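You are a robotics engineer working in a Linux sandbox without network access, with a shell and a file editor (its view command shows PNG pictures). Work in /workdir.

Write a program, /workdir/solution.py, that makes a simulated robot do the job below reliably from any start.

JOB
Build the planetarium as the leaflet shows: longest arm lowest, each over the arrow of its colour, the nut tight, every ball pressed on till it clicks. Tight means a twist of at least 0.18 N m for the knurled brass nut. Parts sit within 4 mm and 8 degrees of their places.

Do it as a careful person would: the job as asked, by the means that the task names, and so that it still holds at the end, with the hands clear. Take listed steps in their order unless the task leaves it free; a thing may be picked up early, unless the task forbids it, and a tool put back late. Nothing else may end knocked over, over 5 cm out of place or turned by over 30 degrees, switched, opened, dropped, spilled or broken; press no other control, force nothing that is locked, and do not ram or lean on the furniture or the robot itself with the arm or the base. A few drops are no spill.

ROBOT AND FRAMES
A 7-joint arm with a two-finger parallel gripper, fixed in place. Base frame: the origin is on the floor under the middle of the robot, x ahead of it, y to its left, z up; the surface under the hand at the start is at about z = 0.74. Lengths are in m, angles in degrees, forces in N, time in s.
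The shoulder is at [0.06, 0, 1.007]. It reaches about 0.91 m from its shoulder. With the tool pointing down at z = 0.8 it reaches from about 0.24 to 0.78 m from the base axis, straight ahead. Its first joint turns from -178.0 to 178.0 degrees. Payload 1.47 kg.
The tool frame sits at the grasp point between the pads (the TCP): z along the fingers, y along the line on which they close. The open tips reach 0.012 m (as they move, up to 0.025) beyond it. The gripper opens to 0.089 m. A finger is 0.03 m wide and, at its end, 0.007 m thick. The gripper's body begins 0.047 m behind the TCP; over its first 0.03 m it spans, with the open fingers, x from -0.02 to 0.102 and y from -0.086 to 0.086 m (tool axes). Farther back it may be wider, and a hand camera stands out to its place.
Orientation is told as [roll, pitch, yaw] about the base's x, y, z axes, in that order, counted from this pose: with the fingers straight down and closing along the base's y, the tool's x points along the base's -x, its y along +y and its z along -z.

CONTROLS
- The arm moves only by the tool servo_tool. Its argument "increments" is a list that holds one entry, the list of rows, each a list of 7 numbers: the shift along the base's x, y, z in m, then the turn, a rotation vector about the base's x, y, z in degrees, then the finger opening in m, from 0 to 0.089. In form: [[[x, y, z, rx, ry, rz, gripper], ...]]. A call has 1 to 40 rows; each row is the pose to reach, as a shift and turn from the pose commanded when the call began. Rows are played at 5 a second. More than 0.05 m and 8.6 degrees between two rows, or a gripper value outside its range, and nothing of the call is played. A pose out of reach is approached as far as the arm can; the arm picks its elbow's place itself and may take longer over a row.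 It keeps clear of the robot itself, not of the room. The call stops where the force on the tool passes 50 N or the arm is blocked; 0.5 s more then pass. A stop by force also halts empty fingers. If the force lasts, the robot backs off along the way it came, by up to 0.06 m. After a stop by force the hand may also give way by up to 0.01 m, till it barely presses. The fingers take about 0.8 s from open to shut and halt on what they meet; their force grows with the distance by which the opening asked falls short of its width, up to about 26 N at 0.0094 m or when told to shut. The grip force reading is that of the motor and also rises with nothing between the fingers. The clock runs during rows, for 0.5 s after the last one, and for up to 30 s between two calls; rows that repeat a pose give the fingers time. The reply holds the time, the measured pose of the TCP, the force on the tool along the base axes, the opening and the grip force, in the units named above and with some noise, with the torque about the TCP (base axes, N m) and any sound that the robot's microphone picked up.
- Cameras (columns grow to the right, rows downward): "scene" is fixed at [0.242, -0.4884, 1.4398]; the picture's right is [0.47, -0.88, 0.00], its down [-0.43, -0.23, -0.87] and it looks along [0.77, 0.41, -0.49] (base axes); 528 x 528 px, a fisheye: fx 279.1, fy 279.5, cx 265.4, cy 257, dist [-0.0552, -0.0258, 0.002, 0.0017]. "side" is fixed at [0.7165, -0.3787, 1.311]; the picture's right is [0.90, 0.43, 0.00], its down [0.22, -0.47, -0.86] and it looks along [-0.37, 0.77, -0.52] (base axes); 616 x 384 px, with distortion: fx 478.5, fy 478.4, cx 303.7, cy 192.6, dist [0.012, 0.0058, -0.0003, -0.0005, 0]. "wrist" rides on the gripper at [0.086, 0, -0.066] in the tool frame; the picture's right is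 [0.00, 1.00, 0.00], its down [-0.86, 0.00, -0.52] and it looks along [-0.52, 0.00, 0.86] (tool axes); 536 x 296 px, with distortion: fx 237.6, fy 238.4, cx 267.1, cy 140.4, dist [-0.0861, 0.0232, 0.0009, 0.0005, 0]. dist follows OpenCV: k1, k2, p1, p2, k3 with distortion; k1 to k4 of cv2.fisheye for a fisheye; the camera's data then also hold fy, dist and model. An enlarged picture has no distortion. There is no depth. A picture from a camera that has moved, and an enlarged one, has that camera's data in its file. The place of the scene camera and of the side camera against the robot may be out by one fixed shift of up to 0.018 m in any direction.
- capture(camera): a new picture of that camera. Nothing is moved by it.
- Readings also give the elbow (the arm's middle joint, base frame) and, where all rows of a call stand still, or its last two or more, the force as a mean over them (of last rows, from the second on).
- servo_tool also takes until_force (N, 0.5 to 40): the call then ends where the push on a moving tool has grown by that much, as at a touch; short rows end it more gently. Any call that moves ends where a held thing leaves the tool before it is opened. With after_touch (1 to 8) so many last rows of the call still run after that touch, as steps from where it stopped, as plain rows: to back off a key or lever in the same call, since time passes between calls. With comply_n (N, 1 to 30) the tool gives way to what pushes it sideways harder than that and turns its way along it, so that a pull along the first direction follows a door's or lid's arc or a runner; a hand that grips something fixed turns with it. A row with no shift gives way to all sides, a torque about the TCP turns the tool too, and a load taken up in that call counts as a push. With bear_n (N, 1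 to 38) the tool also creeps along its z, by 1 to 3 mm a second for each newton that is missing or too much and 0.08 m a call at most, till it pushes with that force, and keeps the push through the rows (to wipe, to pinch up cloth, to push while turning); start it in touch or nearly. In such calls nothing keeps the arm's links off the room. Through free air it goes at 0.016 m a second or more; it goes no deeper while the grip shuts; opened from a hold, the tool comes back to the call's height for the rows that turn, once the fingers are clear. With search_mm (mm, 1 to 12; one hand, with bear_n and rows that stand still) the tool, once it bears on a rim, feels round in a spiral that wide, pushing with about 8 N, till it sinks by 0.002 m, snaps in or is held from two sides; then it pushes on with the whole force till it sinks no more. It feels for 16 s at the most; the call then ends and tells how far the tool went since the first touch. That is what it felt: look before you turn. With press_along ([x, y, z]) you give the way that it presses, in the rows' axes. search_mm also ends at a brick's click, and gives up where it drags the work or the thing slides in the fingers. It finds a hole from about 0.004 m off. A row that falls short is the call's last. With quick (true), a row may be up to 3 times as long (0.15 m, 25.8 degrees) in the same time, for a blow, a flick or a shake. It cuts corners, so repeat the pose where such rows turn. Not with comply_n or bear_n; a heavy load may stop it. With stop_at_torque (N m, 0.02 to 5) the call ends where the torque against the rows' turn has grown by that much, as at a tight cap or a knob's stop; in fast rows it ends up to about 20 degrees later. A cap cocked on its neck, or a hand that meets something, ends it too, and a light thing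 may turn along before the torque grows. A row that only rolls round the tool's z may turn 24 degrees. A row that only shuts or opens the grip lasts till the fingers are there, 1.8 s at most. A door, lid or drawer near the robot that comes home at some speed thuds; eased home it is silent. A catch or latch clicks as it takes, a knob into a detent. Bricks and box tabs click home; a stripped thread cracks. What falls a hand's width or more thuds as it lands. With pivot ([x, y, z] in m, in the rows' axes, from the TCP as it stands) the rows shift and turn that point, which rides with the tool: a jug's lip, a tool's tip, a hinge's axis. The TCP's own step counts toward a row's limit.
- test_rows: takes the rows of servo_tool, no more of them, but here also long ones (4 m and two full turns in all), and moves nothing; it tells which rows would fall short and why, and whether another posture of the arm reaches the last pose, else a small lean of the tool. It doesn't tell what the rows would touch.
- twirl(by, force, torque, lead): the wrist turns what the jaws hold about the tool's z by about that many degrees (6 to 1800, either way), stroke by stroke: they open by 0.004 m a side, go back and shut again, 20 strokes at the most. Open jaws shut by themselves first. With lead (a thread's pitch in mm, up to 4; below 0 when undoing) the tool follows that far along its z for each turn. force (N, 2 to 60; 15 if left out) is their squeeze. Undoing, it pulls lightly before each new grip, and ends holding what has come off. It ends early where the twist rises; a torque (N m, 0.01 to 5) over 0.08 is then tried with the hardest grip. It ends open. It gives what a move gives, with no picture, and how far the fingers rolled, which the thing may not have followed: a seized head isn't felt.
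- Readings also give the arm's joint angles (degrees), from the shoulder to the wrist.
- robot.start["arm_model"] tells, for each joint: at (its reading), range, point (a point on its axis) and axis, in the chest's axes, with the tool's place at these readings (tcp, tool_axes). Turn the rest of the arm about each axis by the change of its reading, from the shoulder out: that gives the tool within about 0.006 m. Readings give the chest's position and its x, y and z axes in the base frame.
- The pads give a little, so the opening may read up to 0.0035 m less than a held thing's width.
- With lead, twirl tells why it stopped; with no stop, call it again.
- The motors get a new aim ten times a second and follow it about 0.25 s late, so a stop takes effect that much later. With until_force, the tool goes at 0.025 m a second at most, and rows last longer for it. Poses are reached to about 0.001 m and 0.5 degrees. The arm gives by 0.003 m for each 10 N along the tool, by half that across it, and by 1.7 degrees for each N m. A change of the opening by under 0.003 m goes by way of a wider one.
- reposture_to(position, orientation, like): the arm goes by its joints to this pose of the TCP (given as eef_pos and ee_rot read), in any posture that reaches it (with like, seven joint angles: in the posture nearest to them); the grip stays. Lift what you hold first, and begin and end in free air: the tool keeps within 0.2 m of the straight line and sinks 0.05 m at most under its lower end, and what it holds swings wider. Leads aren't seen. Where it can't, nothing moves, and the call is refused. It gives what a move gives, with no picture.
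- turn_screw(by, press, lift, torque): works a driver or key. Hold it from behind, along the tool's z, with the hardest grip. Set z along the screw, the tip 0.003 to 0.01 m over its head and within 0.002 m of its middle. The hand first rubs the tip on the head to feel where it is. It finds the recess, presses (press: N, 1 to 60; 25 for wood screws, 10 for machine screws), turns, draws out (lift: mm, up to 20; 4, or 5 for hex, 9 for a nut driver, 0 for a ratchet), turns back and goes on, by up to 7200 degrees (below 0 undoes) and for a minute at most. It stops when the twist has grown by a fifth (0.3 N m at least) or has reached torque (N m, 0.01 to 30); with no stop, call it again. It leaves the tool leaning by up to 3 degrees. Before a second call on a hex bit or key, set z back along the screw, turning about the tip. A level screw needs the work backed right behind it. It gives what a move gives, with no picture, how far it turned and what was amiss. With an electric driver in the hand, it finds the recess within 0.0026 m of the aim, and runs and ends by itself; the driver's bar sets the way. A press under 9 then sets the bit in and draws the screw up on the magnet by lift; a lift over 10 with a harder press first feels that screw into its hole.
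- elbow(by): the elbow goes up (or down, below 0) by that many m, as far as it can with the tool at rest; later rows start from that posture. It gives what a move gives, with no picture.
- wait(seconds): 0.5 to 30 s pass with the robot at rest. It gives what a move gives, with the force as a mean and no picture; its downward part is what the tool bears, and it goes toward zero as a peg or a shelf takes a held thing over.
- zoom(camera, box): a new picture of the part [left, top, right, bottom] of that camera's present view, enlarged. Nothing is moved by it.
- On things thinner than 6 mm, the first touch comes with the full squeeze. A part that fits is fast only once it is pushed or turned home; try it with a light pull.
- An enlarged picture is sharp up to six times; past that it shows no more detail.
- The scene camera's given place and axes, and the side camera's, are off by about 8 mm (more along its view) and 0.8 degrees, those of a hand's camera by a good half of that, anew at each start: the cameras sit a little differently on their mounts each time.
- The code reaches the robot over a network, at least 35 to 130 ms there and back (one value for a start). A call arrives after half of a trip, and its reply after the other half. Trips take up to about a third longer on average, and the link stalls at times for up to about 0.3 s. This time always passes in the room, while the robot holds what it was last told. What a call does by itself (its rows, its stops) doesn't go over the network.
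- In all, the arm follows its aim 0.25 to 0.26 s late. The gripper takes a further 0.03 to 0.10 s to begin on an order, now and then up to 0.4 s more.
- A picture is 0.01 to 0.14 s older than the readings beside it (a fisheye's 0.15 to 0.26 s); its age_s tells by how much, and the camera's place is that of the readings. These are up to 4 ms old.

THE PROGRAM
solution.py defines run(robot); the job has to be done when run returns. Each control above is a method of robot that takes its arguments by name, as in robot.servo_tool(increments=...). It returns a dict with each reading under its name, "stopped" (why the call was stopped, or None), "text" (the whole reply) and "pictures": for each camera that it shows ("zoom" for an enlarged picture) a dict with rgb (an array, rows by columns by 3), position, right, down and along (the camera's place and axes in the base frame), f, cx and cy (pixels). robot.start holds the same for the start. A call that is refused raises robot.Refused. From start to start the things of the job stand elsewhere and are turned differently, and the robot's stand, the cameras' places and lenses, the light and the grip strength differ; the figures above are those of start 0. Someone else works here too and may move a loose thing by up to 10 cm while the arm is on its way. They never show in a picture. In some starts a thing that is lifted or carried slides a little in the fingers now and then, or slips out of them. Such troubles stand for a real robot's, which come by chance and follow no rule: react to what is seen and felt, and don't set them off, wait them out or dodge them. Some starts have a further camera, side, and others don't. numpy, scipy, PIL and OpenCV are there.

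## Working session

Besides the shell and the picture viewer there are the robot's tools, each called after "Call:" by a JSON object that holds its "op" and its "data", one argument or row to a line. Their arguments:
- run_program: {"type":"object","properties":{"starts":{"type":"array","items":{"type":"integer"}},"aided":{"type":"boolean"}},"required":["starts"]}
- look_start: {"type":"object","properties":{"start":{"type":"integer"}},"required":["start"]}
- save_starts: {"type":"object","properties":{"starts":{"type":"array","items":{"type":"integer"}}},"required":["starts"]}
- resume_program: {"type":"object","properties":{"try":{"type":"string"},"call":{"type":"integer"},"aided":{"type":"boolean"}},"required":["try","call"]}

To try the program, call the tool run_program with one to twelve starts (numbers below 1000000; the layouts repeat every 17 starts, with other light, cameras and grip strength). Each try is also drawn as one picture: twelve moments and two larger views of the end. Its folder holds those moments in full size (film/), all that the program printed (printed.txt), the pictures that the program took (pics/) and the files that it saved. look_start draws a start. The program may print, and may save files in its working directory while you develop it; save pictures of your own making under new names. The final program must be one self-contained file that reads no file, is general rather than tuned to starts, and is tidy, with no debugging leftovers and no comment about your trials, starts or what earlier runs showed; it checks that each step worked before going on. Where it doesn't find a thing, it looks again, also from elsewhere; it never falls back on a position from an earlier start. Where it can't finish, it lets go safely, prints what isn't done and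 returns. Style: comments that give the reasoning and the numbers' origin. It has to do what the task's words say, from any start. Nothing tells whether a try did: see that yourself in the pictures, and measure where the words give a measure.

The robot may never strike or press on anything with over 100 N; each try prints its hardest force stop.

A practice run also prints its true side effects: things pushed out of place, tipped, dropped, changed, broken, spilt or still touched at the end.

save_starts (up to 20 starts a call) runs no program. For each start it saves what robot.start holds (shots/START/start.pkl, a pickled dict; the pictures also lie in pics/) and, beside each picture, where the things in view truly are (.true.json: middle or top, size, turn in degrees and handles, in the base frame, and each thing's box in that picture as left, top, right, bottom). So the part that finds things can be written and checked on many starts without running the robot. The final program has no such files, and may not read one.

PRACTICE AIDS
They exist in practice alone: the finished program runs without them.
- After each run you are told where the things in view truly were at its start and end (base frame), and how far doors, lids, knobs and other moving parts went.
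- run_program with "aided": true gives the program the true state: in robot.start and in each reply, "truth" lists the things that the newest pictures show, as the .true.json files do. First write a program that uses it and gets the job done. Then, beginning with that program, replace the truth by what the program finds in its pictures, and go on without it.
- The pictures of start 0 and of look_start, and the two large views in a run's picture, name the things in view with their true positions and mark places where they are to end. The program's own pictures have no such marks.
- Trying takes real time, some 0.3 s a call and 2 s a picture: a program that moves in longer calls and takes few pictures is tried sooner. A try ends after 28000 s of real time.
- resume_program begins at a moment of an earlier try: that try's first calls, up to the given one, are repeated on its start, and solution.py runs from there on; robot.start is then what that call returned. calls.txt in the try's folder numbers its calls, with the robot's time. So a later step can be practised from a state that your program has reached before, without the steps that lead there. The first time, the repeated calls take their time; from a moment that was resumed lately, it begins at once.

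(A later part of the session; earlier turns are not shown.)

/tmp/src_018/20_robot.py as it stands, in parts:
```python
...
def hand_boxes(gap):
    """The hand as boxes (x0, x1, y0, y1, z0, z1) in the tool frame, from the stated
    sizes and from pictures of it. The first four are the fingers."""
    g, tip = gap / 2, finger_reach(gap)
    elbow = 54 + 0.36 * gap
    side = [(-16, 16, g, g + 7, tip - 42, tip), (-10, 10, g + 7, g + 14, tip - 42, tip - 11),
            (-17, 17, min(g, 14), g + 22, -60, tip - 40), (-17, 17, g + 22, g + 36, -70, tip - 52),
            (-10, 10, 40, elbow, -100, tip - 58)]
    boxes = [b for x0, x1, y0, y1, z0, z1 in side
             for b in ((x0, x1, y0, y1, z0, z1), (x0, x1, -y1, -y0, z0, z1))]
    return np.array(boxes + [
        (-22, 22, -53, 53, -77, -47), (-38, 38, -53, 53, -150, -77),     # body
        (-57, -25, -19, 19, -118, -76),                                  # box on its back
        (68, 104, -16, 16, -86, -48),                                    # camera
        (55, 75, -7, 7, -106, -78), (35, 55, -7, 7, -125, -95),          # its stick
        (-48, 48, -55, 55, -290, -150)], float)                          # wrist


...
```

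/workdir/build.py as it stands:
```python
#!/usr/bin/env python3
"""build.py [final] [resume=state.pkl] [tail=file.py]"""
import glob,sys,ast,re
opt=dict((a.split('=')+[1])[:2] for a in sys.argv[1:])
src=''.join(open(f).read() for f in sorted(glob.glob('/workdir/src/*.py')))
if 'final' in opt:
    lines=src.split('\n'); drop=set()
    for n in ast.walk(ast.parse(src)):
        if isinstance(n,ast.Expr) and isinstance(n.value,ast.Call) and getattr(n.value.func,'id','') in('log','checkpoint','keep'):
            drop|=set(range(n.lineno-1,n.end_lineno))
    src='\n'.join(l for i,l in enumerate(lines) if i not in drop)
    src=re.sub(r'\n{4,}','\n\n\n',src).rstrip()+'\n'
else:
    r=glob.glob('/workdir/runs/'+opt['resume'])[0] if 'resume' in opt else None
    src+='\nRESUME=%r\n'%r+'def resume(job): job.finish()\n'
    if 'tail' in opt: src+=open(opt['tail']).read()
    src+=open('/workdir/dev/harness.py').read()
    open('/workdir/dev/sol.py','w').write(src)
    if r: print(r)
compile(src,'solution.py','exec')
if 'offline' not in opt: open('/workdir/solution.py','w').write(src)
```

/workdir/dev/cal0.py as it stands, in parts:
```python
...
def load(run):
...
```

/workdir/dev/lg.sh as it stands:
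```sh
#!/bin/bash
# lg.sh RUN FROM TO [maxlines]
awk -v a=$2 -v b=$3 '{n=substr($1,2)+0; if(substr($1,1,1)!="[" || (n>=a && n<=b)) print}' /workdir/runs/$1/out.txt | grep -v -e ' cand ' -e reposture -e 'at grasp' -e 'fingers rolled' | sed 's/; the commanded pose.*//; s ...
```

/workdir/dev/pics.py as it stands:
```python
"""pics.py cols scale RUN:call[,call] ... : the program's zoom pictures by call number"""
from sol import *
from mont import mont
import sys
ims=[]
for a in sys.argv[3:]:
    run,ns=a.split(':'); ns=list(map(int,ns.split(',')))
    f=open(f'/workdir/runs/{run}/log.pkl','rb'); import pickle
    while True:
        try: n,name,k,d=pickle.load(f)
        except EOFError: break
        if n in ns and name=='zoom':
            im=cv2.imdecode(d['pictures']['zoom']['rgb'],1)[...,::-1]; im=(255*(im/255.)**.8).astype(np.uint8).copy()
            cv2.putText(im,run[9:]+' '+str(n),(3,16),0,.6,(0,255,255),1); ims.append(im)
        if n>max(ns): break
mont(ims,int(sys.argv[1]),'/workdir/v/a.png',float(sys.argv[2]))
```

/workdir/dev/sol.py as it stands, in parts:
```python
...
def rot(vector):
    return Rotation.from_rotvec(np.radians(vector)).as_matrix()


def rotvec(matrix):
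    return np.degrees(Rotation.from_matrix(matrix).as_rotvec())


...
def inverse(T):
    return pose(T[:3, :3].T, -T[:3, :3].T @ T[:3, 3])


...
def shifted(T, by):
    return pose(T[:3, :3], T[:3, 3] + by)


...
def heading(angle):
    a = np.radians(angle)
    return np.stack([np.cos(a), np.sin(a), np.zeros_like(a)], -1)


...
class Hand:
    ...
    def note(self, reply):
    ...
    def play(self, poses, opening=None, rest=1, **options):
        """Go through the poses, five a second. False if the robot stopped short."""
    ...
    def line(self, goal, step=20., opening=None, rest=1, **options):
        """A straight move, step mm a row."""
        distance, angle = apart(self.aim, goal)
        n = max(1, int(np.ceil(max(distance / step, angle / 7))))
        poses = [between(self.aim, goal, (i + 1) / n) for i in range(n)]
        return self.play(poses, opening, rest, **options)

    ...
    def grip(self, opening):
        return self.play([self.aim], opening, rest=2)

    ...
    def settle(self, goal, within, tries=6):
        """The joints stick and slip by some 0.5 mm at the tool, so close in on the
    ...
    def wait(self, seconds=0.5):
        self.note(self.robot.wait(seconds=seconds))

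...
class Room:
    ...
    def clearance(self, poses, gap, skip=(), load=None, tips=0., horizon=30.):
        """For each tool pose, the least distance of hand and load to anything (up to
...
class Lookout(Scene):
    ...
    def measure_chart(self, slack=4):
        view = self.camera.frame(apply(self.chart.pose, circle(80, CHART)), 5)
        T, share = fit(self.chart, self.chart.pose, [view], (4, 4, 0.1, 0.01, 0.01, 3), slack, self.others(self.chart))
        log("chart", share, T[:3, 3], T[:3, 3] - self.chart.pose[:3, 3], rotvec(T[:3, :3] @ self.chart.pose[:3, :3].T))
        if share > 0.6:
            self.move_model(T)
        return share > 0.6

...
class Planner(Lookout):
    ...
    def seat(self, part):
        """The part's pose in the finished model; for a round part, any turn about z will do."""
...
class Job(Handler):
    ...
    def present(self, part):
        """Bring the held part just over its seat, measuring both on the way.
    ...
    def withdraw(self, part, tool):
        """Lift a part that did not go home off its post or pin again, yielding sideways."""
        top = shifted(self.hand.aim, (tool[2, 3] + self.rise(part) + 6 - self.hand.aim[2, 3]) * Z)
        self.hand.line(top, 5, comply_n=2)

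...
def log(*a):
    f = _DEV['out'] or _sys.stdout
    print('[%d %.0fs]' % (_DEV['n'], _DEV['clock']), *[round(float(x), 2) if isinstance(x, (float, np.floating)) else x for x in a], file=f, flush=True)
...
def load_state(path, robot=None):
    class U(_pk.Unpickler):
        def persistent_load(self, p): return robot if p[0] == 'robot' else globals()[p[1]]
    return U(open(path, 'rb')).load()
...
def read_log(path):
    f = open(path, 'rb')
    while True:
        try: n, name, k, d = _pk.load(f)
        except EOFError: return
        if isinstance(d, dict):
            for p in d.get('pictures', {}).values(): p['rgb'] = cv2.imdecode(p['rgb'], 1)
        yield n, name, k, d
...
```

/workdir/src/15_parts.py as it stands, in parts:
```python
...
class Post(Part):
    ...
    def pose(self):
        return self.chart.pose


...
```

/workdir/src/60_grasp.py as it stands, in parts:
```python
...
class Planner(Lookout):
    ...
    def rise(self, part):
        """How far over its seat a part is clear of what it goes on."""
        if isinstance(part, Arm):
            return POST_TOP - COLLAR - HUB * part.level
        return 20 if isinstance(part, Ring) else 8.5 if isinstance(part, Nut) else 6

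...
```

```bash
cd /workdir; f(){ bash dev/lg.sh $1 $2 $3 200 170 | grep -v -e review -e confirm -e "stopped in row" -e " chart " -e shut | sed 's/the tool went since the first touch/went/'; }; f 019_start31 126 160; echo; f 019_start33 215 252; echo; f 019_start43 378 402; echo; f 019_start64 340 368
```

```text
[128 181s] over seat [0.24 0.57 109.26] 0.07
[129 186s] lower [0.14 -0.23 11.76] [0.6 0.1 1.2]
[130 192s] searched [339.7 319.2 814.4] [-0.84 -1.21 7.14]
[131 193s] lower [0. -0.1 11.16] [-1. -1.7 0.1]
[132 198s] TROUBLE blue arm it stuck on the post
[134 199s] grip blue arm 0.9 [-16.58 0.37 30.38] [-0.5 0.03 1.52] [-0.22 -0.15 0.4] 27.7
[134 199s] parking [272.77 550.27 746.3] 2.16 0.0 12.16 0.0
[134 199s] parking [272.77 550.27 746.3] 2.16 0.26 12.43 0.0
[134 199s] parking [524.77 277.27 740.3] 2.37 0.0 12.37 0.0
[134 199s] parking [524.77 277.27 740.3] 2.37 0.66 13.03 0.0
[134 199s] parking [608.77 -121.73 740.3] 2.53 0.04 12.57 0.0
[134 199s] parking [608.77 -121.73 740.3] 2.53 1.24 13.77 0.0
[138 237s] lower [-0.3 0.27 0.45] [0.1 -0.06 0.97]
[144 243s] plan blue arm False 10.36 0.37 28 42.0 [0.03 0. 28.46] lean 0.0
[149 253s] lower [-0.11 -0.34 0.08] [-0.06 0.11 -0.11]
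[152 256s] grip blue arm 1.0 [-1.03 0.32 29.04] [-0.88 0.33 0.4] [0.08 0.54 0.08] 27.9
[152 256s] parking [272.77 550.27 746.3] 1.6 0.02 11.62 0.0
[152 256s] parking [209.77 529.27 746.3] 2.37 0.66 13.03 0.0
[152 256s] parking [524.77 277.27 740.3] 2.67 0.0 12.67 0.0
[152 256s] parking [524.77 277.27 740.3] 2.67 0.05 12.72 0.0
[156 282s] lower [-0.51 -0.19 0.97] [1.29 0.73 1.3]
 File "solution.py", line 2205, in run
 else: _plain_run(p)
 ~~~~~~~~~~^^^
 File "solution.py", line 2109, in run
 job.finish()
 ~~~~~~~~~~^^
 File "solution.py", line 2091, in finish
 self.fit_on(part)
 ~~~~~~~~~~~^^^^^^
 File "solution.py", line 2072, in fit_on
 self.fetch(part)
 ~~~~~~~~~~^^^^^^
 File "solution.py", line 1921, in fetch
 self.take(part, grasp, views)
 ~~~~~~~~~^^^^^^^^^^^^^^^^^^^^
 File "solution.py", line 1859, in take
 ~~~~~~~~~~~~^^^^^^^^^^^^^^^^^^
 T = snap(part, part.pose, views[-1], reach) if reach else part.pose
 ~~~~^^^^^^^^^^^^^^^^^^^^^^^^^^^^^^^^^^^
 File "solution.py", line 829, in snap
 points, normals = view.outline(part, inverse(view.eye) @ T)
 ~~~~~~~~~~~~^^^^^^^^^^^^^^^^^^^^^^^^^^^^^
 File "solution.py", line 753, in outline
 for solid in part.solids(inverse(C)[:3, 3]):
 ~~~~~~~~~~~^^^^^^^^^^^^^^^^^^^
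 File "solution.py", line 286, in solids
 return [limb] + self.shapes * self.oriented
 ~~~~~~~~~~~~^~~~~~~~~~~~~~~
TypeError: can't multiply sequence by non-int of type 'numpy.bool'


[216 357s] grip red arm 0.92 [-1.84 0.26 30.88] [-1.84 0.29 2.23] [-0.03 0.27 -0.19] 28.1
[224 365s] over seat [0.64 0.71 59.86] 0.16
[225 367s] lower [0.54 0.21 56.56] [-0.4 -0.2 0.2]
[226 370s] searched [549.7 18.1 887.7] [-2.42 -0.11 3.21]
[227 371s] lower [-0.1 0. 38.36] [-0.3 -0.8 -1.7]
[228 373s] TROUBLE red arm it stuck on the post
[232 377s] grip red arm 0.68 [-4.7 0.34 33.97] [-2.87 0.08 3.09] [0.01 -0.66 -0.35] 28.1
[235 380s] over seat [0.14 0.18 60.83] 0.16
[236 382s] lower [1.74 0.38 53.23] [-0.4 0.2 -0.4]
[237 386s] searched [550.2 18.5 897.6] [-2.01 0.26 6.21]
[238 387s] lower [0. 0. 45.53] [-0.4 0.2 1.2]
[239 389s] TROUBLE red arm it stuck on the post
[243 393s] grip red arm 0.53 [-5.29 0.2 38.35] [-0.57 -0.14 4.39] [0.01 -0.15 0.64] 28.1
[247 397s] over seat [-0.04 0.16 60.53] 0.29
[248 399s] lower [0.16 -0.04 44.53] [-0.2 0.9 -0.4]
[249 412s] searched [548.5 17.5 892.3] [-0.54 0.25 7.28]
[250 413s] lower [-0.3 0.5 31.63] [0.3 0.1 -2.9]
[251 415s] TROUBLE red arm it stuck on the post

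[381 588s] grip green arm 0.58 [-5.27 0.13 30.13] [-2.93 0.13 0.69] [0.06 0.36 -0.46] 27.5
[384 592s] over seat [0.1 0.22 47.87] 0.27
[385 593s] lower [0.5 -0.28 34.37] [0.5 1. -0.5]
[386 602s] searched [581.4 54.9 895.4] [-1.18 -0.63 7.4]
[387 603s] lower [0.3 0.3 34.17] [0.6 0.9 0.1]
[388 604s] TROUBLE green arm it stuck on the post
[392 608s] grip green arm 0.64 [-5.3 0.17 30.19] [-0.01 0.04 0.06] [-0.36 -0.02 0.31] 27.5
[397 614s] over seat [0.24 0.06 49.4] 0.15
[398 615s] lower [0.54 0.16 34.1] [-0.6 -0.1 -0.1]
[399 624s] searched [581.5 54.6 895.] [-0.83 -0.61 7.5]
[400 625s] lower [0.1 0. 33.9] [0.5 0. 0.6]
[401 627s] TROUBLE green arm it stuck on the post
 File "solution.py", line 2205, in run
 else: _plain_run(p)
 ~~~~~~~~~~^^^
 File "solution.py", line 2109, in run
 job.finish()
 ~~~~~~~~~~^^
 File "solution.py", line 2091, in finish
 self.fit_on(part)
 ~~~~~~~~~~~^^^^^^
 File "solution.py", line 2072, in fit_on
 self.fetch(part)
 ~~~~~~~~~~^^^^^^
 File "solution.py", line 1911, in fetch
 views = self.find(part)
 File "solution.py", line 1510, in find
 views = self.inspect(part)
 File "solution.py", line 1495, in inspect
 ~~~~~~~~~~~^^^^^^
 and fit(part, part.pose, [view], (3, 3, 2, 0.2, 0.2, 2), 3, self.others(part))[1] < 0.35)]
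 ~~~^^^^^^^^^^^^^^^^^^^^^^^^^^^^^^^^^^^^^^^^^^^^^^^^^^^^^^^^^^^^^^^^^^^^^^^
 File "solution.py", line 892, in fit
 x, share = match_edges(part, views, lambda x, view: seen[view] @ nudged(T, x, axes), sigma, slack, others)
 ~~~~~~~~~~~^^^^^^^^^^^^^^^^^^^^^^^^^^^^^^^^^^^^^^^^^^^^^^^^^^^^^^^^^^^^^^^^^^^^^^^^^^^^^^^^^^^^
 File "solution.py", line 857, in match_edges
 points, normals = view.outline(part, C)
 ~~~~~~~~~~~~^^^^^^^^^
 File "solution.py", line 753, in outline
 for solid in part.solids(inverse(C)[:3, 3]):
 ~~~~~~~~~~~^^^^^^^^^^^^^^^^^^^
 File "solution.py", line 286, in solids
 return [limb] + self.shapes * self.oriented
 ~~~~~~~~~~~~^~~~~~~~~~~~~~~
TypeError: can't multiply sequence by non-int of type 'numpy.bool'


[347 540s] over seat [-0.27 0.51 24.44] 0.16
[348 542s] lower [1.73 0.71 17.84] [0.3 -0.7 -0.8]
[349 553s] searched [644.2 134.1 896.8] [0.32 -0.87 7.34]
[350 554s] lower [-0.1 1.7 12.44] [-0.7 0.2 0.7]
[351 555s] TROUBLE brown arm it stuck on the post
[355 559s] grip brown arm 0.53 [-2.93 0.35 27.08] [-0.79 0.11 -3.25] [0.02 -0.12 -2.66] 27.4
[363 567s] over seat [0.81 -0.45 25.49] 0.2
[364 568s] lower [-0.09 -0.35 16.29] [-1.5 -0.4 0.]
[365 574s] searched [643.5 133.2 896.4] [-2.49 -0.12 7.17]
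[366 575s] lower [0. 0. 15.39] [-0.1 0. 0.7]
[367 577s] TROUBLE brown arm it stuck on the post
```

```bash
cd /workdir/dev; cat show.py; python3 pics.py 2 0.8 019_start33:216,232 019_start43:381 019_start64:355 019_start31:100,101
```

```text
"""show.py RUN STATEGLOB method [args] : replay from a state and draw every edge fit"""
from sol import *
import sol,sys,glob
from mont import mont
ims=[]
_me=sol.match_edges
def draw(part,view,C,others=(),lab=''):
    im=view.rgb[...,::-1].copy(); im=(255*(im/255.)**.8).astype(np.uint8)
    pts,n=view.outline(part,C); seen=apply(C,pts); uv=view.project(seen)
    clear=sample(view.depths(others),uv,cv2.INTER_NEAREST)>seen[:,2]+3
    for (u,v),c in list(zip(uv,clear))[::2]: im[int(round(v)),int(round(u))]=(255,0,255) if c else (255,255,0)
    cv2.putText(im,lab,(3,14),0,.5,(0,255,255),1); return im
def me(part,views,placed,sigma,slack,others=()):
    x,sh=_me(part,views,placed,sigma,slack,others)
    if FILT(part): ims.append(draw(part,views[-1],placed(x,views[-1]),others,'%d %s %.2f'%(sol._DEV['n'],part.name,sh)))
    return x,sh
FILT=lambda part:True
sol.match_edges=me
def replay(run,state):
    folder=glob.glob(f'/workdir/runs/{run}')[0]; f=sorted(glob.glob(f'{folder}/state_*{state}*'))[0]
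    return load_state(f,Replay(folder,int(f.split('state_')[1][:4])))
def save(cols=3,scale=1): mont(ims,cols,'/workdir/v/a.png',scale)
```

View /workdir/v/a.png

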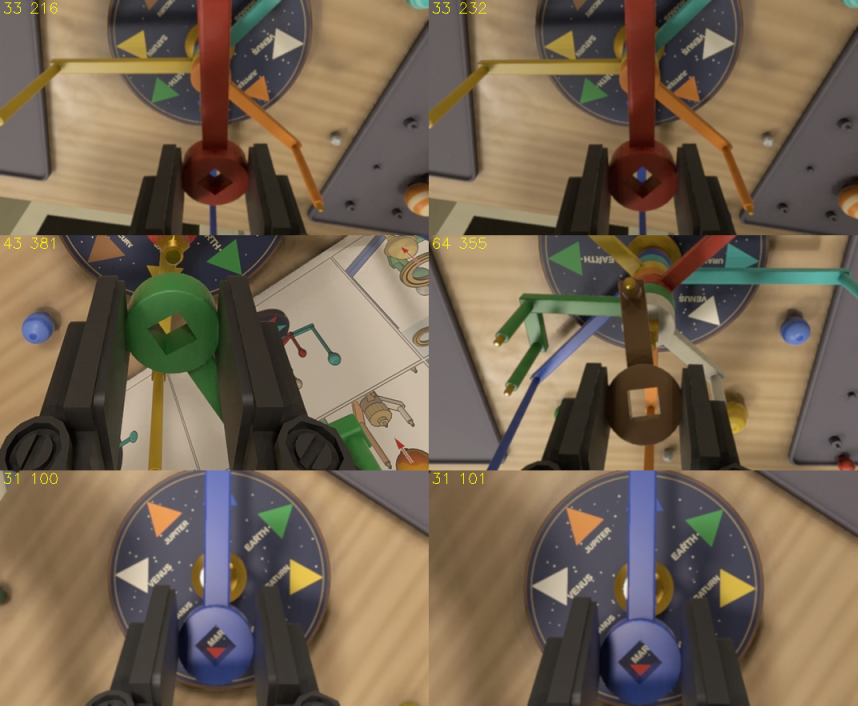

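```bash
cd /workdir/dev; cat > thr.py <<'EOF'
import sys,re,glob
num=lambda s:[float(x) for x in re.findall(r'-?\d+\.?\d*',s)]
for run in sorted(sum((glob.glob('/workdir/runs/'+a+'*') for a in sys.argv[1:]),[])):
    g=None;st=0;out=[]
    for l in open(run+'/out.txt'):
        m=re.match(r'\[(\d+) \d+s\] +(.*)',l)
        if not m: continue
        n,t=m.groups()
        if t.startswith('plan'): lean=num(t)[-1]
        if t.startswith('grip') and ' arm' in t: g=(t.split()[1][:3],num(t))
        elif t.startswith('grip'): g=None
        if t.startswith('over seat') and g: ov=num(t); st=1
        if t.startswith('lower') and st:
            v=num(t); st=0; a=g[1]
            out.append('%s%s l%.0f s%.2f d(%.1f %.1f %.1f) y%.1f o(%.1f %.1f) -> %.1f'%('*' if v[2]>9 else '',g[0],lean,a[0],*a[4:7],a[9],*ov[:2],v[2]-4))
    print(run[-11:],' | '.join(out))
EOF
python3 thr.py 019
```

```text
019_start28 blu l0 s0.96 d(0.5 0.1 -0.1) y0.3 o(0.0 -0.2) -> -1.4 | tea l33 s0.95 d(-0.0 0.1 1.4) y-0.2 o(0.1 0.3) -> -1.1 | yel l33 s0.91 d(-0.1 0.0 1.4) y-0.1 o(0.3 0.1) -> -0.8
019_start31 *blu l33 s0.90 d(-0.3 0.3 -0.3) y-0.2 o(-0.2 0.2) -> 7.1 | *blu l33 s0.92 d(0.0 0.0 0.1) y-0.0 o(0.2 0.6) -> 7.8 | *blu l0 s0.94 d(0.4 0.1 0.1) y-0.0 o(0.2 0.2) -> 89.7 | tea l33 s0.83 d(-0.6 0.3 2.5) y0.7 o(0.3 0.1) -> 4.2 | *yel l33 s0.80 d(0.0 0.1 -0.2) y-0.2 o(-0.2 0.1) -> 56.6 | *ora l15 s0.97 d(-0.6 0.1 0.7) y0.2 o(0.2 0.2) -> 53.6 | *ora l0 s0.90 d(0.3 -0.1 -0.2) y-0.1 o(-0.2 0.1) -> 53.6 | *ora l0 s0.85 d(-0.1 -0.0 -0.8) y-0.0 o(0.0 -0.0) -> 53.3 | ora l0 s0.85 d(-0.2 0.3 -2.8) y0.9 o(-0.1 0.1) -> -1.3 | red l15 s0.96 d(-1.0 0.2 2.2) y-0.1 o(0.2 -0.0) -> -2.4 | gre l15 s0.96 d(-0.5 0.2 1.2) y1.8 o(-0.1 0.0) -> -1.1 | whi l15 s0.88 d(0.1 0.2 0.5) y-0.3 o(0.0 -0.2) -> -1.1 | *bro l15 s0.92 d(-1.2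 0.3 2.2) y0.2 o(-0.1 0.2) -> 15.5
019_start32 blu l0 s0.98 d(0.4 -0.1 0.1) y0.1 o(0.1 0.3) -> -1.4 | tea l33 s0.95 d(-0.3 -0.1 0.6) y-0.1 o(0.6 -0.5) -> 4.9 | yel l33 s0.90 d(0.1 -0.0 0.3) y0.2 o(-0.3 -0.0) -> -1.2
019_start33 blu l33 s0.75 d(-2.6 0.4 6.1) y-3.8 o(-0.1 -0.0) -> -4.6 | tea l40 s0.94 d(-0.3 0.2 2.0) y0.4 o(-0.5 0.2) -> -1.2 | yel l48 s0.90 d(0.2 0.2 -0.0) y0.0 o(-0.1 0.0) -> -0.9 | ora l15 s0.92 d(-0.3 0.2 1.2) y-0.1 o(0.2 0.2) -> -1.1 | *red l0 s0.92 d(-1.8 0.3 2.2) y-0.2 o(0.6 0.7) -> 52.6 | *red l0 s0.68 d(-2.9 0.1 3.1) y-0.3 o(0.1 0.2) -> 49.2 | *red l0 s0.53 d(-0.6 -0.1 4.4) y0.6 o(-0.0 0.2) -> 40.5 | *red l0 s0.94 d(-1.4 0.2 1.0) y0.4 o(0.0 0.1) -> 52.3 | *red l0 s0.80 d(-0.8 -0.1 -0.2) y0.5 o(0.8 -0.8) -> 51.8 | *red l0 s0.59 d(0.5 0.0 1.9) y0.1 o(0.3 0.0) -> 30.0 | *gre l0 s0.92 d(-2.1 0.3 1.5) y0.8 o(-0.3 -0.1) -> 40.0 | *gre l0 s0.88 d(0.5 -0.1 -1.4) y-0.9 o(-0.1 0.3) -> 29.6
019_start43 *blu l33 s0.86 d(0.1 -0.0 0.0) y0.0 o(0.2 0.1) -> 6.0 | *tea l33 s0.93 d(-0.0 0.1 1.3) y0.3 o(-0.2 0.3) -> 5.3 | yel l33 s0.94 d(-0.1 0.1 0.2) y-0.1 o(-0.6 0.8) -> -0.5 | ora l15 s0.95 d(-0.2 0.1 0.8) y-0.2 o(-0.3 -0.1) -> -1.4 | red l15 s0.88 d(-0.5 0.0 0.5) y-0.6 o(-0.5 -0.5) -> -1.8 | *gre l15 s0.58 d(-2.9 0.1 0.7) y-0.5 o(0.1 0.2) -> 30.4 | *gre l15 s0.64 d(-0.0 0.0 0.1) y0.3 o(0.2 0.1) -> 30.1 | *gre l15 s0.70 d(-0.1 -0.1 0.2) y1.2 o(0.2 0.1) -> 29.8 | gre l15 s0.99 d(-0.1 0.2 0.5) y-0.3 o(0.2 -0.1) -> -1.4 | whi l15 s0.90 d(-0.0 0.1 -0.0) y0.4 o(0.2 -0.0) -> -1.2 | bro l15 s0.89 d(0.3 0.1 -0.8) y0.1 o(-0.3 0.1) -> -1.4
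019_start64 blu l0 s0.91 d(-0.0 0.3 -0.5) y0.5 o(-0.4 0.5) -> -2.0 | tea l33 s0.93 d(-0.0 0.2 0.9) y-0.1 o(0.2 0.1) -> -0.9 | yel l-0 s0.98 d(-0.3 0.3 0.6) y0.1 o(0.1 -0.0) -> -1.0 | ora l15 s0.99 d(-0.1 0.2 1.1) y0.6 o(0.1 -0.2) -> -1.1 | red l15 s0.98 d(-0.9 0.1 1.2) y1.1 o(-0.1 0.3) -> -1.7 | gre l33 s0.89 d(-0.8 -0.4 3.5) y0.2 o(0.1 -0.0) -> -3.1 | whi l15 s0.87 d(0.2 0.2 -0.0) y-0.2 o(0.2 -0.1) -> -0.9 | *bro l-0 s0.81 d(-2.2 0.2 1.9) y0.1 o(-0.3 0.5) -> 13.8 | *bro l-0 s0.53 d(-0.8 0.1 -3.2) y-2.7 o(0.8 -0.5) -> 12.3 | *bro l-0 s0.54 d(-0.3 0.0 -0.2) y-0.9 o(-0.2 0.4) -> 11.7 | *bro l0 s0.87 d(-1.9 0.2 1.8) y-0.3 o(1.4 0.3) -> 16.2 | *bro l-0 s0.90 d(-2.1 0.2 1.9) y-0.4 o(0.0 0.3) -> 15.5
```

```bash
cd /workdir/dev; cat > t.py <<'EOF'
from sol import *
import glob,pickle
def at(run,n):
    for m,name,k,d in read_log('/workdir/runs/'+run+'/log.pkl'):
        if m==n: return d
for run,state,name in (('019_start31','held_blue','blue'),('019_start31','held_teal','teal'),('019_start32','held_teal','teal'),('019_start43','held_blue','blue'),('019_start43','held_teal','teal'),('019_start28','held_teal','teal'),('019_start64','held_teal','teal'),('019_start33','held_blue','blue')):
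    f=sorted(glob.glob(f'/workdir/runs/{run}/state_*{state}*'))[0]; sc=load_state(f); p=sc.arms[name]; n0=int(f.split('state_')[1][:4])
    tool=sc.seat(p)@inverse(p.grip)
    print(run,name,'grip',p.grip[:3,3],'beam',p.grip[:3,0],end=' ')
    names=list(sc.room.things)
    cl={n:sc.room.clearance(tool,28,[m for m in names if m!=n],load=sc.room.load,tips=30)[0] for n in names if n not in('post',p.name)}
    print({k:round(float(v),1) for k,v in cl.items() if v<12})
    for m,nm,k,d in read_log('/workdir/runs/'+run+'/log.pkl'):
        if m>n0 and 'comply_n' in k: print('   ',m,d['force'],d['ft_torque'],d['ee_rot'],d['finger_gap'],d['stopped'] and d['stopped'][:40],end=''); 
        if m>n0 and ('bear_n' in k or 'comply_n' in k):
            if 'bear_n' in k: print('  bear',d.get('mean force'),d['ft_torque'],end='')
            else: n1=m
        if m>n0 and 'n1' in dir() and m>n1: del n1; print(); break
EOF
python3 t.py
```

```text
019_start31 blue grip [-15.01   0.03  29.28] beam [0.84 0.01 0.54] {}
    103 [0.3, 0.8, -0.6] [0.05, -0.01, -0.05] [-0.5, 32.7, -12.6] 0.0277 stopped in row 23: the force on the tool  bear [-0.36, 0.42, 7.46] [0.27, 0.14, 0.0]
019_start31 teal grip [-14.6    0.01  27.42] beam [-0.84 -0.   -0.55] {'blue arm': -0.7}
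    202 [-0.5, -0.3, 0.5] [0.06, 0.04, -0.02] [-0.3, 32.3, -58.1] 0.0279 stopped in row 22: the force on the tool
019_start32 teal grip [-14.87  -0.04  28.73] beam [-0.84 -0.   -0.54] {'blue arm': -0.5}
    149 [0.2, 0.0, 0.1] [-0.03, 0.0, 0.0] [0.2, 32.1, 90.7] 0.0279 stopped in row 22: the force on the tool
019_start43 blue grip [46.98 -0.02 28.22] beam [-1.  0.  0.] {}
    243 [-0.8, -1.0, 0.6] [-0.18, 0.04, 0.02] [0.2, 32.7, 86.6] 0.0284 stopped in row 23: the force on the tool
019_start43 teal grip [-15.08   0.02  26.87] beam [0.84 0.   0.54] {'blue arm': -1.4}
    268 [0.9, 0.3, -0.8] [0.0, 0.12, -0.04] [0.3, 32.6, 2.6] 0.028 stopped in row 21: the force on the tool
019_start28 teal grip [-14.6    0.02  27.58] beam [-0.84  0.   -0.54] {'blue arm': -0.6}
    136 [0.5, 0.6, 2.8] [-0.04, -0.02, 0.03] [-0.3, 32.5, 59.9] 0.028 None
019_start64 teal grip [-13.46  -0.02  28.6 ] beam [0.84 0.   0.55] {'blue arm': -0.4}
    147 [1.0, 0.5, 2.3] [-0.08, -0.06, 0.05] [-0.1, 33.3, 88.2] 0.0279 None
019_start33 blue grip [-14.24   0.01  29.11] beam [0.64 0.64 0.42] {}
    120 [0.9, 1.6, -1.0] [0.03, -0.02, 0.02] [-0.2, 34.2, 49.4] 0.0276 None
```

```bash
cd /workdir; cat > dev/tail.py <<'EOF'
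def resume(job):
    self=job; h=job.hand; arm=job.arms['blue']
    h.note(h.robot.wait(seconds=0.5))
    tool,opening=self.present(arm); rise=self.rise(arm)+4
    def rd(tag): log(tag,h.pose[:3,3]-tool[:3,3],'rot',rotvec(h.pose[:3,:3]@tool[:3,:3].T),'F',h.force,h.text.split('ft_torque:')[1].split('\n')[0],h.stopped[:18])
    h.line(shifted(tool,14*Z),5,until_force=8,comply_n=1.5,rest=2); rd('at14')
    for z in (10,7,5,3,1,0,-1,-2,-3,-4):
        h.line(shifted(h.aim,(tool[2,3]+z-h.aim[2,3])*Z),2,rest=3); rd('z%d'%z)
        if h.force[2]>12: break
    for c in ('scene','side'):
        try: h.robot.capture(camera=c)
        except Exception: pass
    self.withdraw(arm,tool); rd('up')
    for k,off in enumerate([(0.7,0),(0,1.1),(-1.6,0),(0.8,-0.8),(0,-2.4),(1.1,0),(-0.8,0.8),(0,0,3),(0.8,0,-3)]):
        self.measure_chart(); tool=self.seat(arm)@inverse(arm.grip)
        seat=self.seat(arm); T=shifted(pose(rot((off+(0,))[2]*Z)@seat[:3,:3],seat[:3,3]),(*off[:2],0))@inverse(arm.grip)
        h.line(shifted(T,rise*Z),5,rest=2); h.settle(shifted(T,rise*Z),.3); rd('over %s'%(off,))
        h.line(shifted(h.aim,-34*Z),4,until_force=5,comply_n=1.5,rest=2); rd('  down')
        if h.pose[2,3]-tool[2,3]>rise-26:
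            P=h.aim@arm.grip; t=np.arange(1,37)
            rows=[pose(rot(2.5*np.sin(i*1.9)*min(1,i/12)*Z)@P[:3,:3],P[:3,3]+1.5*(i/36)**.6*heading(i*50.))@inverse(arm.grip) for i in t]
            h.play(rows,rest=0,bear_n=3,press_along=[0,0,-1]); rd('  rubbed')
        self.withdraw(arm,tool); rd('  up')
EOF
python3 build.py resume='019_start31/state_*held_blue*' tail=dev/tail.py; ls runs/019_start31 | head -20
```

```text
/workdir/runs/019_start31/state_0170_held_blue_arm.pkl
calls.txt
film
film.png
log.pkl
out.txt
pics
printed.txt
solution.py
state_0083_survey.pkl
state_0083_views.pkl
state_0096_held_blue_arm.pkl
state_0107_trouble_blue_arm.pkl
state_0117_trouble_blue_arm.pkl
state_0133_trouble_blue_arm.pkl
state_0170_held_blue_arm.pkl
state_0183_blue_arm.pkl
state_0194_held_teal_arm.pkl
state_0206_teal_arm.pkl
state_0217_held_yellow_arm.pkl
state_0234_yellow_arm.pkl
```

```bash
cd /workdir; sed -i "s|r=glob.glob('/workdir/runs/'+opt\['resume'\])\[0\]|r=sorted(glob.glob('/workdir/runs/'+opt['resume']))[0]|" build.py; python3 build.py resume='019_start31/state_0096*' tail=dev/tail.py; sed -n '94,99p' runs/019_start31/calls.txt | cut -c1-120
```

```text
/workdir/runs/019_start31/state_0096_held_blue_arm.pkl
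94 123.2 s servo_tool
95 124.7 s servo_tool
96 126.3 s servo_tool
97 128.8 s servo_tool
98 131.3 s reposture_to
99 133.8 s servo_tool
```

Call:
{"op": "resume_program", "data": {
  "try": "019_start31",
  "call": 96
}}

```text
start 31: the program ran to its end; ended at 265 s after 94 calls; force stops 0; side effects: pl neptune arm is still touched; picture: runs/020_start31/film.png
truly, at the start (base frame, m): star chart base middle [0.333, 0.329, 0.809], turned 122.0 degrees; blue planet arm middle [0.022, 0.397, 0.793], turned 137.0 degrees; teal planet arm middle [0.044, 0.474, 0.793], turned 151.0 degrees; yellow planet arm middle [0.507, 0.411, 0.781], turned -64.0 degrees; flat planet ring middle [0.646, 0.073, 0.758], turned -45.0 degrees; orange planet arm middle [0.381, 0.58, 0.775], turned 103.0 degrees; red planet arm middle [0.096, 0.547, 0.775], turned 126.0 degrees; green planet arm middle [0.169, 0.644, 0.771], turned -45.0 degrees; white planet arm middle [0.018, 0.689, 0.757], turned 90.0 degrees; brown planet arm middle [0.208, 0.441, 0.757], turned -134.0 degrees; blue planet middle [0.363, 0.109, 0.751], turned 46.0 degrees; teal planet middle [0.442, 0.247, 0.754], turned -39.0 degrees; yellow planet middle [0.693, 0.154, 0.763], turned -34.0 degrees; orange planet middle [0.701, 0.015, 0.76], turned -94.0 degrees; red planet middle [0.668, -0.041, 0.75], turned -140.0 degrees; green planet middle [0.31, 0.142, 0.752], turned 172.0 degrees
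truly, at the end (base frame, m): star chart base middle [0.336, 0.331, 0.809], turned 122.0 degrees; blue planet arm middle [0.272, 0.352, 0.936], turned 163.0 degrees; teal planet arm middle [0.044, 0.474, 0.793], turned 151.0 degrees; yellow planet arm middle [0.507, 0.411, 0.781], turned -64.0 degrees; flat planet ring middle [0.646, 0.073, 0.758], turned -45.0 degrees; orange planet arm middle [0.381, 0.58, 0.775], turned 103.0 degrees; red planet arm middle [0.096, 0.547, 0.775], turned 126.0 degrees; green planet arm middle [0.169, 0.644, 0.771], turned -45.0 degrees; white planet arm middle [0.018, 0.689, 0.757], turned 90.0 degrees; brown planet arm middle [0.208, 0.441, 0.757], turned -134.0 degrees; blue planet middle [0.363, 0.109, 0.751], turned 46.0 degrees; teal planet middle [0.442, 0.247, 0.754], turned -39.0 degrees; yellow planet middle [0.693, 0.154, 0.763], turned -34.0 degrees; orange planet middle [0.701, 0.015, 0.76], turned -94.0 degrees; red planet middle [0.668, -0.041, 0.75], turned -140.0 degrees; green planet middle [0.31, 0.142, 0.752], turned 172.0 degrees
```

```bash
cd /workdir; bash dev/lg.sh 020_start31 96 400 200 140 | grep -v -e "stopped in row" | sed 's/^\[[0-9]* [0-9]*s\]//; s/stopped in row/R/; s/ rot / /' | awk '/chart/{print " chart",$6,$7,$8; next} /^ up/{next} {print}'
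```

```text
 grip blue arm 0.9 [-15.13 0.3 28.97] [-0.26 0.27 -0.19] [0.36 0.29 -0.52] 27.9
 chart [0.05 -0.06 0.]
 over seat [-0.16 0.11 109.14] 0.17
 at14 [0.04 0.31 14.24] [0.01 -0.16 -0.05] F [0.02 0.53 -0.16] [-0.02, -0.02, -0.01] 
 z10 [0.24 0.41 10.44] [0.01 -0.16 -0.05] F [-0.11 0.04 -0.07] [-0.01, -0.03, 0.04] 
 z7 [0.44 0.31 7.64] [0.01 -0.16 -0.05] F [0.18 -0.21 1.26] [-0.02, 0.03, -0.01] 
 z5 [0.54 0.31 7.54] [0.09 -0.18 -0.] F [-0.89 -0.9 5.57] [-0.01, -0.01, -0.02] 
 z3 [0.64 0.31 7.34] [0.06 0.03 0.05] F [-1.16 -0.23 9.42] [0.01, -0.07, 0.0] 
 z1 [0.74 0.51 7.04] [0.1 0.23 0.15] F [-2.31 -1.66 13.88] [0.09, -0.12, 0.02] 
 chart [2.72 2.75 0.01]
 over (0.7, 0) [0.82 0.15 108.43] [0.1 0.23 0.01] F [0.1 -0.7 -1.1] [0.01, -0.04, 0.04] 
 down [0.32 0.45 74.53] [-0.24 -0.1 -0.03] F [0.11 0.12 -0.12] [0.01, 0.01, 0.03] 
 chart [0.04 -0.03 0.01]
 over (0, 1.1) [-0.01 0.08 108.13] [-0. 0.15 -0.03] F [-0.2 -0.4 0.7] [-0.03, 0.0, 0.03] 
 down [-0.01 0.08 74.63] [-0. 0.15 -0.03] F [1.07 -0.56 0.18] [0.0, -0.04, 0.04] 
 chart [0.05 0.13 0.01]
 over (-1.6, 0) [-1.66 -0.25 108.52] [0.06 0.03 0.01] F [0.3 0.2 -0.5] [0.01, -0.06, 0.01] 
 down [-0.26 0.15 74.82] [-0.2 -0.32 -0.08] F [1.78 -0.5 0.34] [0.01, -0.05, -0.01] 
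 chart [0.16 -0.21 0.01]
 over (0.8, -0.8) [0.68 -0.54 108.61] [0.06 0.04 0.42] F [0.2 -0.3 -0.4] [0.0, -0.02, 0.03] 
 down [0.28 0.06 74.91] [0.06 0.04 0.42] F [-0.46 0.65 -0.04] [0.0, -0.02, -0.03] 
 chart [-0.17 0.06 0.01]
 over (0, -2.4) [0.85 -2.29 108.71] [0.06 0.03 -0.07] F [-0.1 -0.2 0.] [0.01, -0.02, 0.0] 
 rubbed [0.45 -0.09 53.31] [0.03 -0.06 -0.97] F [-1.4 1.5 -0.9] [0.02, 0.03, -0.01] 
 chart [0.09 -0.16 0.01]
 over (1.1, 0) [0.86 0.27 108.] [-0.21 -0.01 -0.11] F [0.1 0.1 0.2] [-0.01, 0.0, -0.03] 
 down [0.46 0.37 74.7] [-0.21 -0.01 -0.11] F [-1.26 0.63 -0.5] [0.01, -0.03, -0.01] 
 chart [-0.14 -0. 0.01]
 over (-0.8, 0.8) [-0.6 0.87 108.59] [-0.24 -0.1 0.38] F [-0.6 -0.5 0.3] [0.01, -0.03, 0.01] 
 down [-0.1 0.27 74.79] [-0.24 -0.1 0.38] F [1.42 -0.99 0.3] [-0.01, -0.08, -0.01] 
 chart [-0.08 -0.04 0.01]
 over (0, 0, 3) [0.18 0.41 107.79] [0.01 0.25 3.08] F [-0.9 0.6 -0.7] [0.0, 0.0, 0.01] 
 down [0.38 0.21 74.39] [0.09 0.23 3.03] F [-0.19 0.28 -0.4] [-0.02, 0.01, 0.0] 
 chart [0.34 0.41 0.01]
 over (0.8, 0, -3) [0.54 -0. 108.38] [-0.29 -0.29 -3.13] F [-0.1 -0.7 -0.3] [0.01, -0.04, -0.03] 
 rubbed [-0.16 -0.2 65.18] [-0.19 0.1 -4.23] F [-1.9 -0.3 1.7] [0.05, 0.11, 0.05] 
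 end; real 508.25
```

```bash
cd /workdir; sed -i 's/(-22, 22, -53, 53, -77, -47)/(-22, 31, -53, 53, -77, -47)/' src/20_robot.py; f(){ bash dev/lg.sh $1 $2 $3 ${4:-200} 170 | grep -v -e review -e "stopped in row.*force" -e " chart " -e shut -e '^ ' -e parking; }; grep -n "TROUBLE" runs/019_start{28,32,64}/out.txt | cut -d: -f1,3- | cut -c6-80 | awk 'NR<=6 || /yellow/'; grep TROUBLE runs/019_start33/out.txt | tail -2; echo; f 019_start32 170 186; echo; f 019_start28 165 260 22
```

```text
019_start28/out.txt:[181 300s] TROUBLE orange arm the hand did not get ther
019_start28/out.txt:[249 354s] TROUBLE orange arm it is no longer there
019_start28/out.txt:[362 440s] TROUBLE orange arm it is no longer there
019_start28/out.txt:[471 518s] TROUBLE orange arm it was not found
019_start32/out.txt:[193 296s] TROUBLE orange arm the hand did not get ther
019_start32/out.txt:[194 300s] TROUBLE orange arm the hand did not get ther
019_start64/out.txt:[155 232s] TROUBLE yellow arm the hand did not get ther
[380 641s] TROUBLE white arm the hand did not get there
[485 716s] TROUBLE white arm it was not found

[170 264s] grip yellow arm 0.9 [-14.97 -0. 28.05] [0.08 -0.01 0.29] [-0.17 0.34 0.2] 27.9
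[176 270s] over seat [-0.33 -0.03 84.37] 0.42
[177 274s] lower [0.17 0.07 2.77] [-2.82 -0.23 6.01]
[181 278s] check yellow arm 0.87 [0.04 0.02 0.25] [-0.09 0.16 -0.02]
[185 281s] confirm orange arm 0.98 [589.2 182.57 739.97] [-0.19 -0.39 -0.24] [-0.08 -0.04 -0.58]
[185 281s] plan orange arm True 3.25 1.63 28 42.0 [-2.08 0. 30.08] lean 15.0

[167 280s] check yellow arm 0.92 [-0.07 0.04 1.09] [-0.31 -0.14 -0.15]
[171 283s] confirm orange arm 0.98 [285.94 -82.15 740.74] [0.15 -0.35 0.06] [-0.03 0.03 0.25]
[171 283s] plan orange arm True 3.64 1.45 28 42.0 [-2.08 0. 30.12] lean 15.0
[174 289s] confirm orange arm 0.95 [286.13 -82.56 740.6] [0.19 -0.41 -0.14] [-0. 0. -0.02]
[174 289s] confirm orange arm 0.97 [286.03 -82.32 740.79] [-0.1 0.24 0.19] [-0.05 0.01 0.01]
[177 293s] lower [-0.8 0.6 0.68] [-0.06 0.19 -0.05]
[181 300s] stopped in row 6: the held thing left the tool
[181 300s] TROUBLE orange arm the hand did not get there
[186 304s] confirm orange arm 0.13 [285.23 -82. 741.07] [-1.71 -0.32 -0.02] [-0. -0. 0.88]
[242 341s] found orange arm [463.89 -831.73 740.67] -177.55 0.23
[242 341s] lead orange arm 0.22 [285.42 -53.2 740.96]
[246 348s] confirm orange arm 0.59 [278.63 -56.42 740.99] [-6.79 -3.22 0.03] [0.01 -0.01 4.3]
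[246 348s] plan orange arm True 4.33 1.91 28 42.0 [-2.07 0. 29.86] lean 15.0
[249 354s] confirm orange arm 0.46 [278.92 -57.08 741.08] [0.29 -0.66 0.1] [-0. -0. -0.47]
[249 354s] TROUBLE orange arm it is no longer there
[254 358s] confirm orange arm 0.39 [278.55 -56.69 740.99] [-0.08 -0.28 0.] [-0. 0. 0.11]
```

```bash
cd /workdir; grep -h -B7 "left the tool" runs/019_start33/out.txt runs/019_start64/out.txt | cut -c1-150 | sed 's/  */ /g'; sed -n '1,3p' runs/019_start33/printed.txt
```

```text
[372 623s] plan white arm True 3.13 1.63 28 42.0 [-2.07 0. 29.36] lean 15.0
[373 630s] reposture [ 65. 27.6 -1.2 104.9 -6.8 61.1 157.7] 1.2
[375 632s] confirm white arm 0.76 [301.95 437.39 739.83] [-0.6 0.26 -0.59] [0.02 0.02 0.33]
[375 632s] confirm white arm 0.78 [302.25 437.11 740.51] [ 0.3 -0.28 0.68] [-0.04 0.01 -0.08]
[377 636s] lower [-0.14 0.08 -0.3 ] [-1.45 -0.1 -0.24]
[377 636s] at grasp [-0.14 0.08 -0.3 ] [-1.45 -0.1 -0.24]
[378 638s] shut 28.1 [-0.37 -0.26 0.2 ]
[380 641s] <servo_tool> heard: thud stopped in row 1: the held thing left the tool; the commanded pose is now the measured one
red arm: it stuck on the post
red arm: it stuck on the post
red arm: it stuck on the post
```

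```bash
cd /workdir/dev; cat > raw.py <<'EOF'
from sol import *
import sys,pickle
f=open('/workdir/runs/%s/log.pkl'%sys.argv[1],'rb'); a,b=map(int,sys.argv[2:4])
while True:
    try: n,name,k,d=pickle.load(f)
    except EOFError: break
    if n>b: break
    if n>=a:
        if isinstance(d,str): print(n,name,d[:100]); continue
        if 'eef_pos' in d: print(n,name[:6],'t%.1f'%d['clock'],np.round(1000*np.array(d['eef_pos'])),np.round(d['ee_rot']),'F',d['force'],'gap %.1f'%(1000*d['finger_gap']),d['grip_force'],len(k['increments'][0]) if 'increments' in k else '',(d['stopped'] or '')[:50],d['text'].partition('heard:')[2][:14].split('\n')[0])
        elif name!='zoom': print(n,name,d['text'][:160])
EOF
python3 raw.py 019_start33 378 382; python3 raw.py 019_start28 178 183; python3 raw.py 019_start32 189 196; grep -A3 "^\[19[1-4] " ../runs/019_start32/out.txt | cut -c1-150 | head -8;  grep -B4 "^\[155 .*TROUBLE" ../runs/019_start64/out.txt | cut -c1-150; python3 pics.py 2 0.9 019_start28:185,186 019_start33:374,375
```

```text
378 servo_ t637.5 [302. 443. 769.] [ 0. 15. 90.] F [0.3, 0.0, 0.3] gap 28.1 27.8 3  
379 servo_ t639.2 [302. 443. 812.] [ 0. 15. 90.] F [0.2, -0.2, -0.1] gap 16.0 0.0 5  
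380 servo_ t640.6 [302. 443. 811.] [ 0. 15. 90.] F [0.0, -0.3, 0.5] gap 16.0 0.1 6 stopped in row 1: the held thing left the tool; th  thud
381 wait t642.2 [302. 443. 811.] [ 0. 15. 90.] F [-0.2, 0.0, 0.4] gap 16.0 0.1   
382 test_rows every row is in reach
178 servo_ t294.4 [287. -88. 771.] [ -0.  15. -80.] F [-0.2, 0.0, 0.7] gap 42.1 0.0 2  
179 servo_ t296.1 [287. -88. 771.] [ -0.  15. -80.] F [0.0, 0.0, 1.0] gap 28.1 28.1 3  
180 servo_ t297.7 [287. -87. 813.] [ -0.  15. -80.] F [-0.3, -0.4, -0.2] gap 28.1 27.7 5  
181 servo_ t300.4 [288. -87. 983.] [  0.  15. -80.] F [0.6, -0.4, -0.3] gap 16.3 0.1 6 stopped in row 6: the held thing left the tool; th 
182 wait t302.0 [288. -87. 983.] [  0.  15. -80.] F [-0.1, 0.4, 0.3] gap 16.3 0.0   
183 test_rows every row is in reach
189 servo_ t290.2 [594. 180. 791.] [  0.  15. -30.] F [0.1, -0.2, 0.4] gap 41.9 0.1 4  
190 servo_ t291.2 [595. 180. 791.] [  0.  15. -30.] F [-0.8, 0.7, -0.6] gap 41.9 0.1 2  
191 servo_ t293.2 [594. 180. 769.] [  0.  15. -30.] F [0.4, 0.6, -0.5] gap 41.9 0.1 7  
192 servo_ t294.8 [594. 180. 769.] [  0.  15. -30.] F [0.6, -0.2, 0.5] gap 28.0 25.9 3  
193 servo_ t296.3 [594. 179. 810.] [  0.  15. -30.] F [-0.1, 0.5, 0.6] gap 28.0 26.1 5  
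194 wait t300.4 [594. 179. 810.] [  0.  15. -30.] F [-0.1, 0.3, -1.0] gap 28.0 26.3   
195 wait t304.4 [594. 179. 810.] [  0.  15. -30.] F [-0.6, -0.4, 0.7] gap 28.0 25.6   
196 wait t308.4 [594. 179. 810.] [  0.  15. -30.] F [-0.6, 0.6, 0.0] gap 28.0 25.8   
[191 293s]   lower [-0.08 -0.15 -0.09] [ 0.2  -0.13 -0.34]
[191 293s]   at grasp [-0.08 -0.15 -0.09] [ 0.2  -0.13 -0.34]
[192 295s]   shut 28.0 [0.09 0.01 0.03]
[193 296s] no way to [516.48  45.48 935.47]
[193 296s] TROUBLE orange arm the hand did not get there
[194 300s] no way to [516.48  45.48 935.47]
[194 300s] TROUBLE orange arm the hand did not get there
[195 304s] no way to [516.48  45.48 935.47]
[154 232s] review []
[155 232s] confirm yellow arm 0.8 [579.44 277.17 739.17] [-0.53  0.23 -0.75] [ 0.01  0.05 -0.01]
[155 232s] plan yellow arm True 7.89 3.8 28 42.0 [-15.95   0.    28.07] lean 48.0
[155 232s] no way to [572.03 284.16 811.81]
[155 232s] TROUBLE yellow arm the hand did not get there
```

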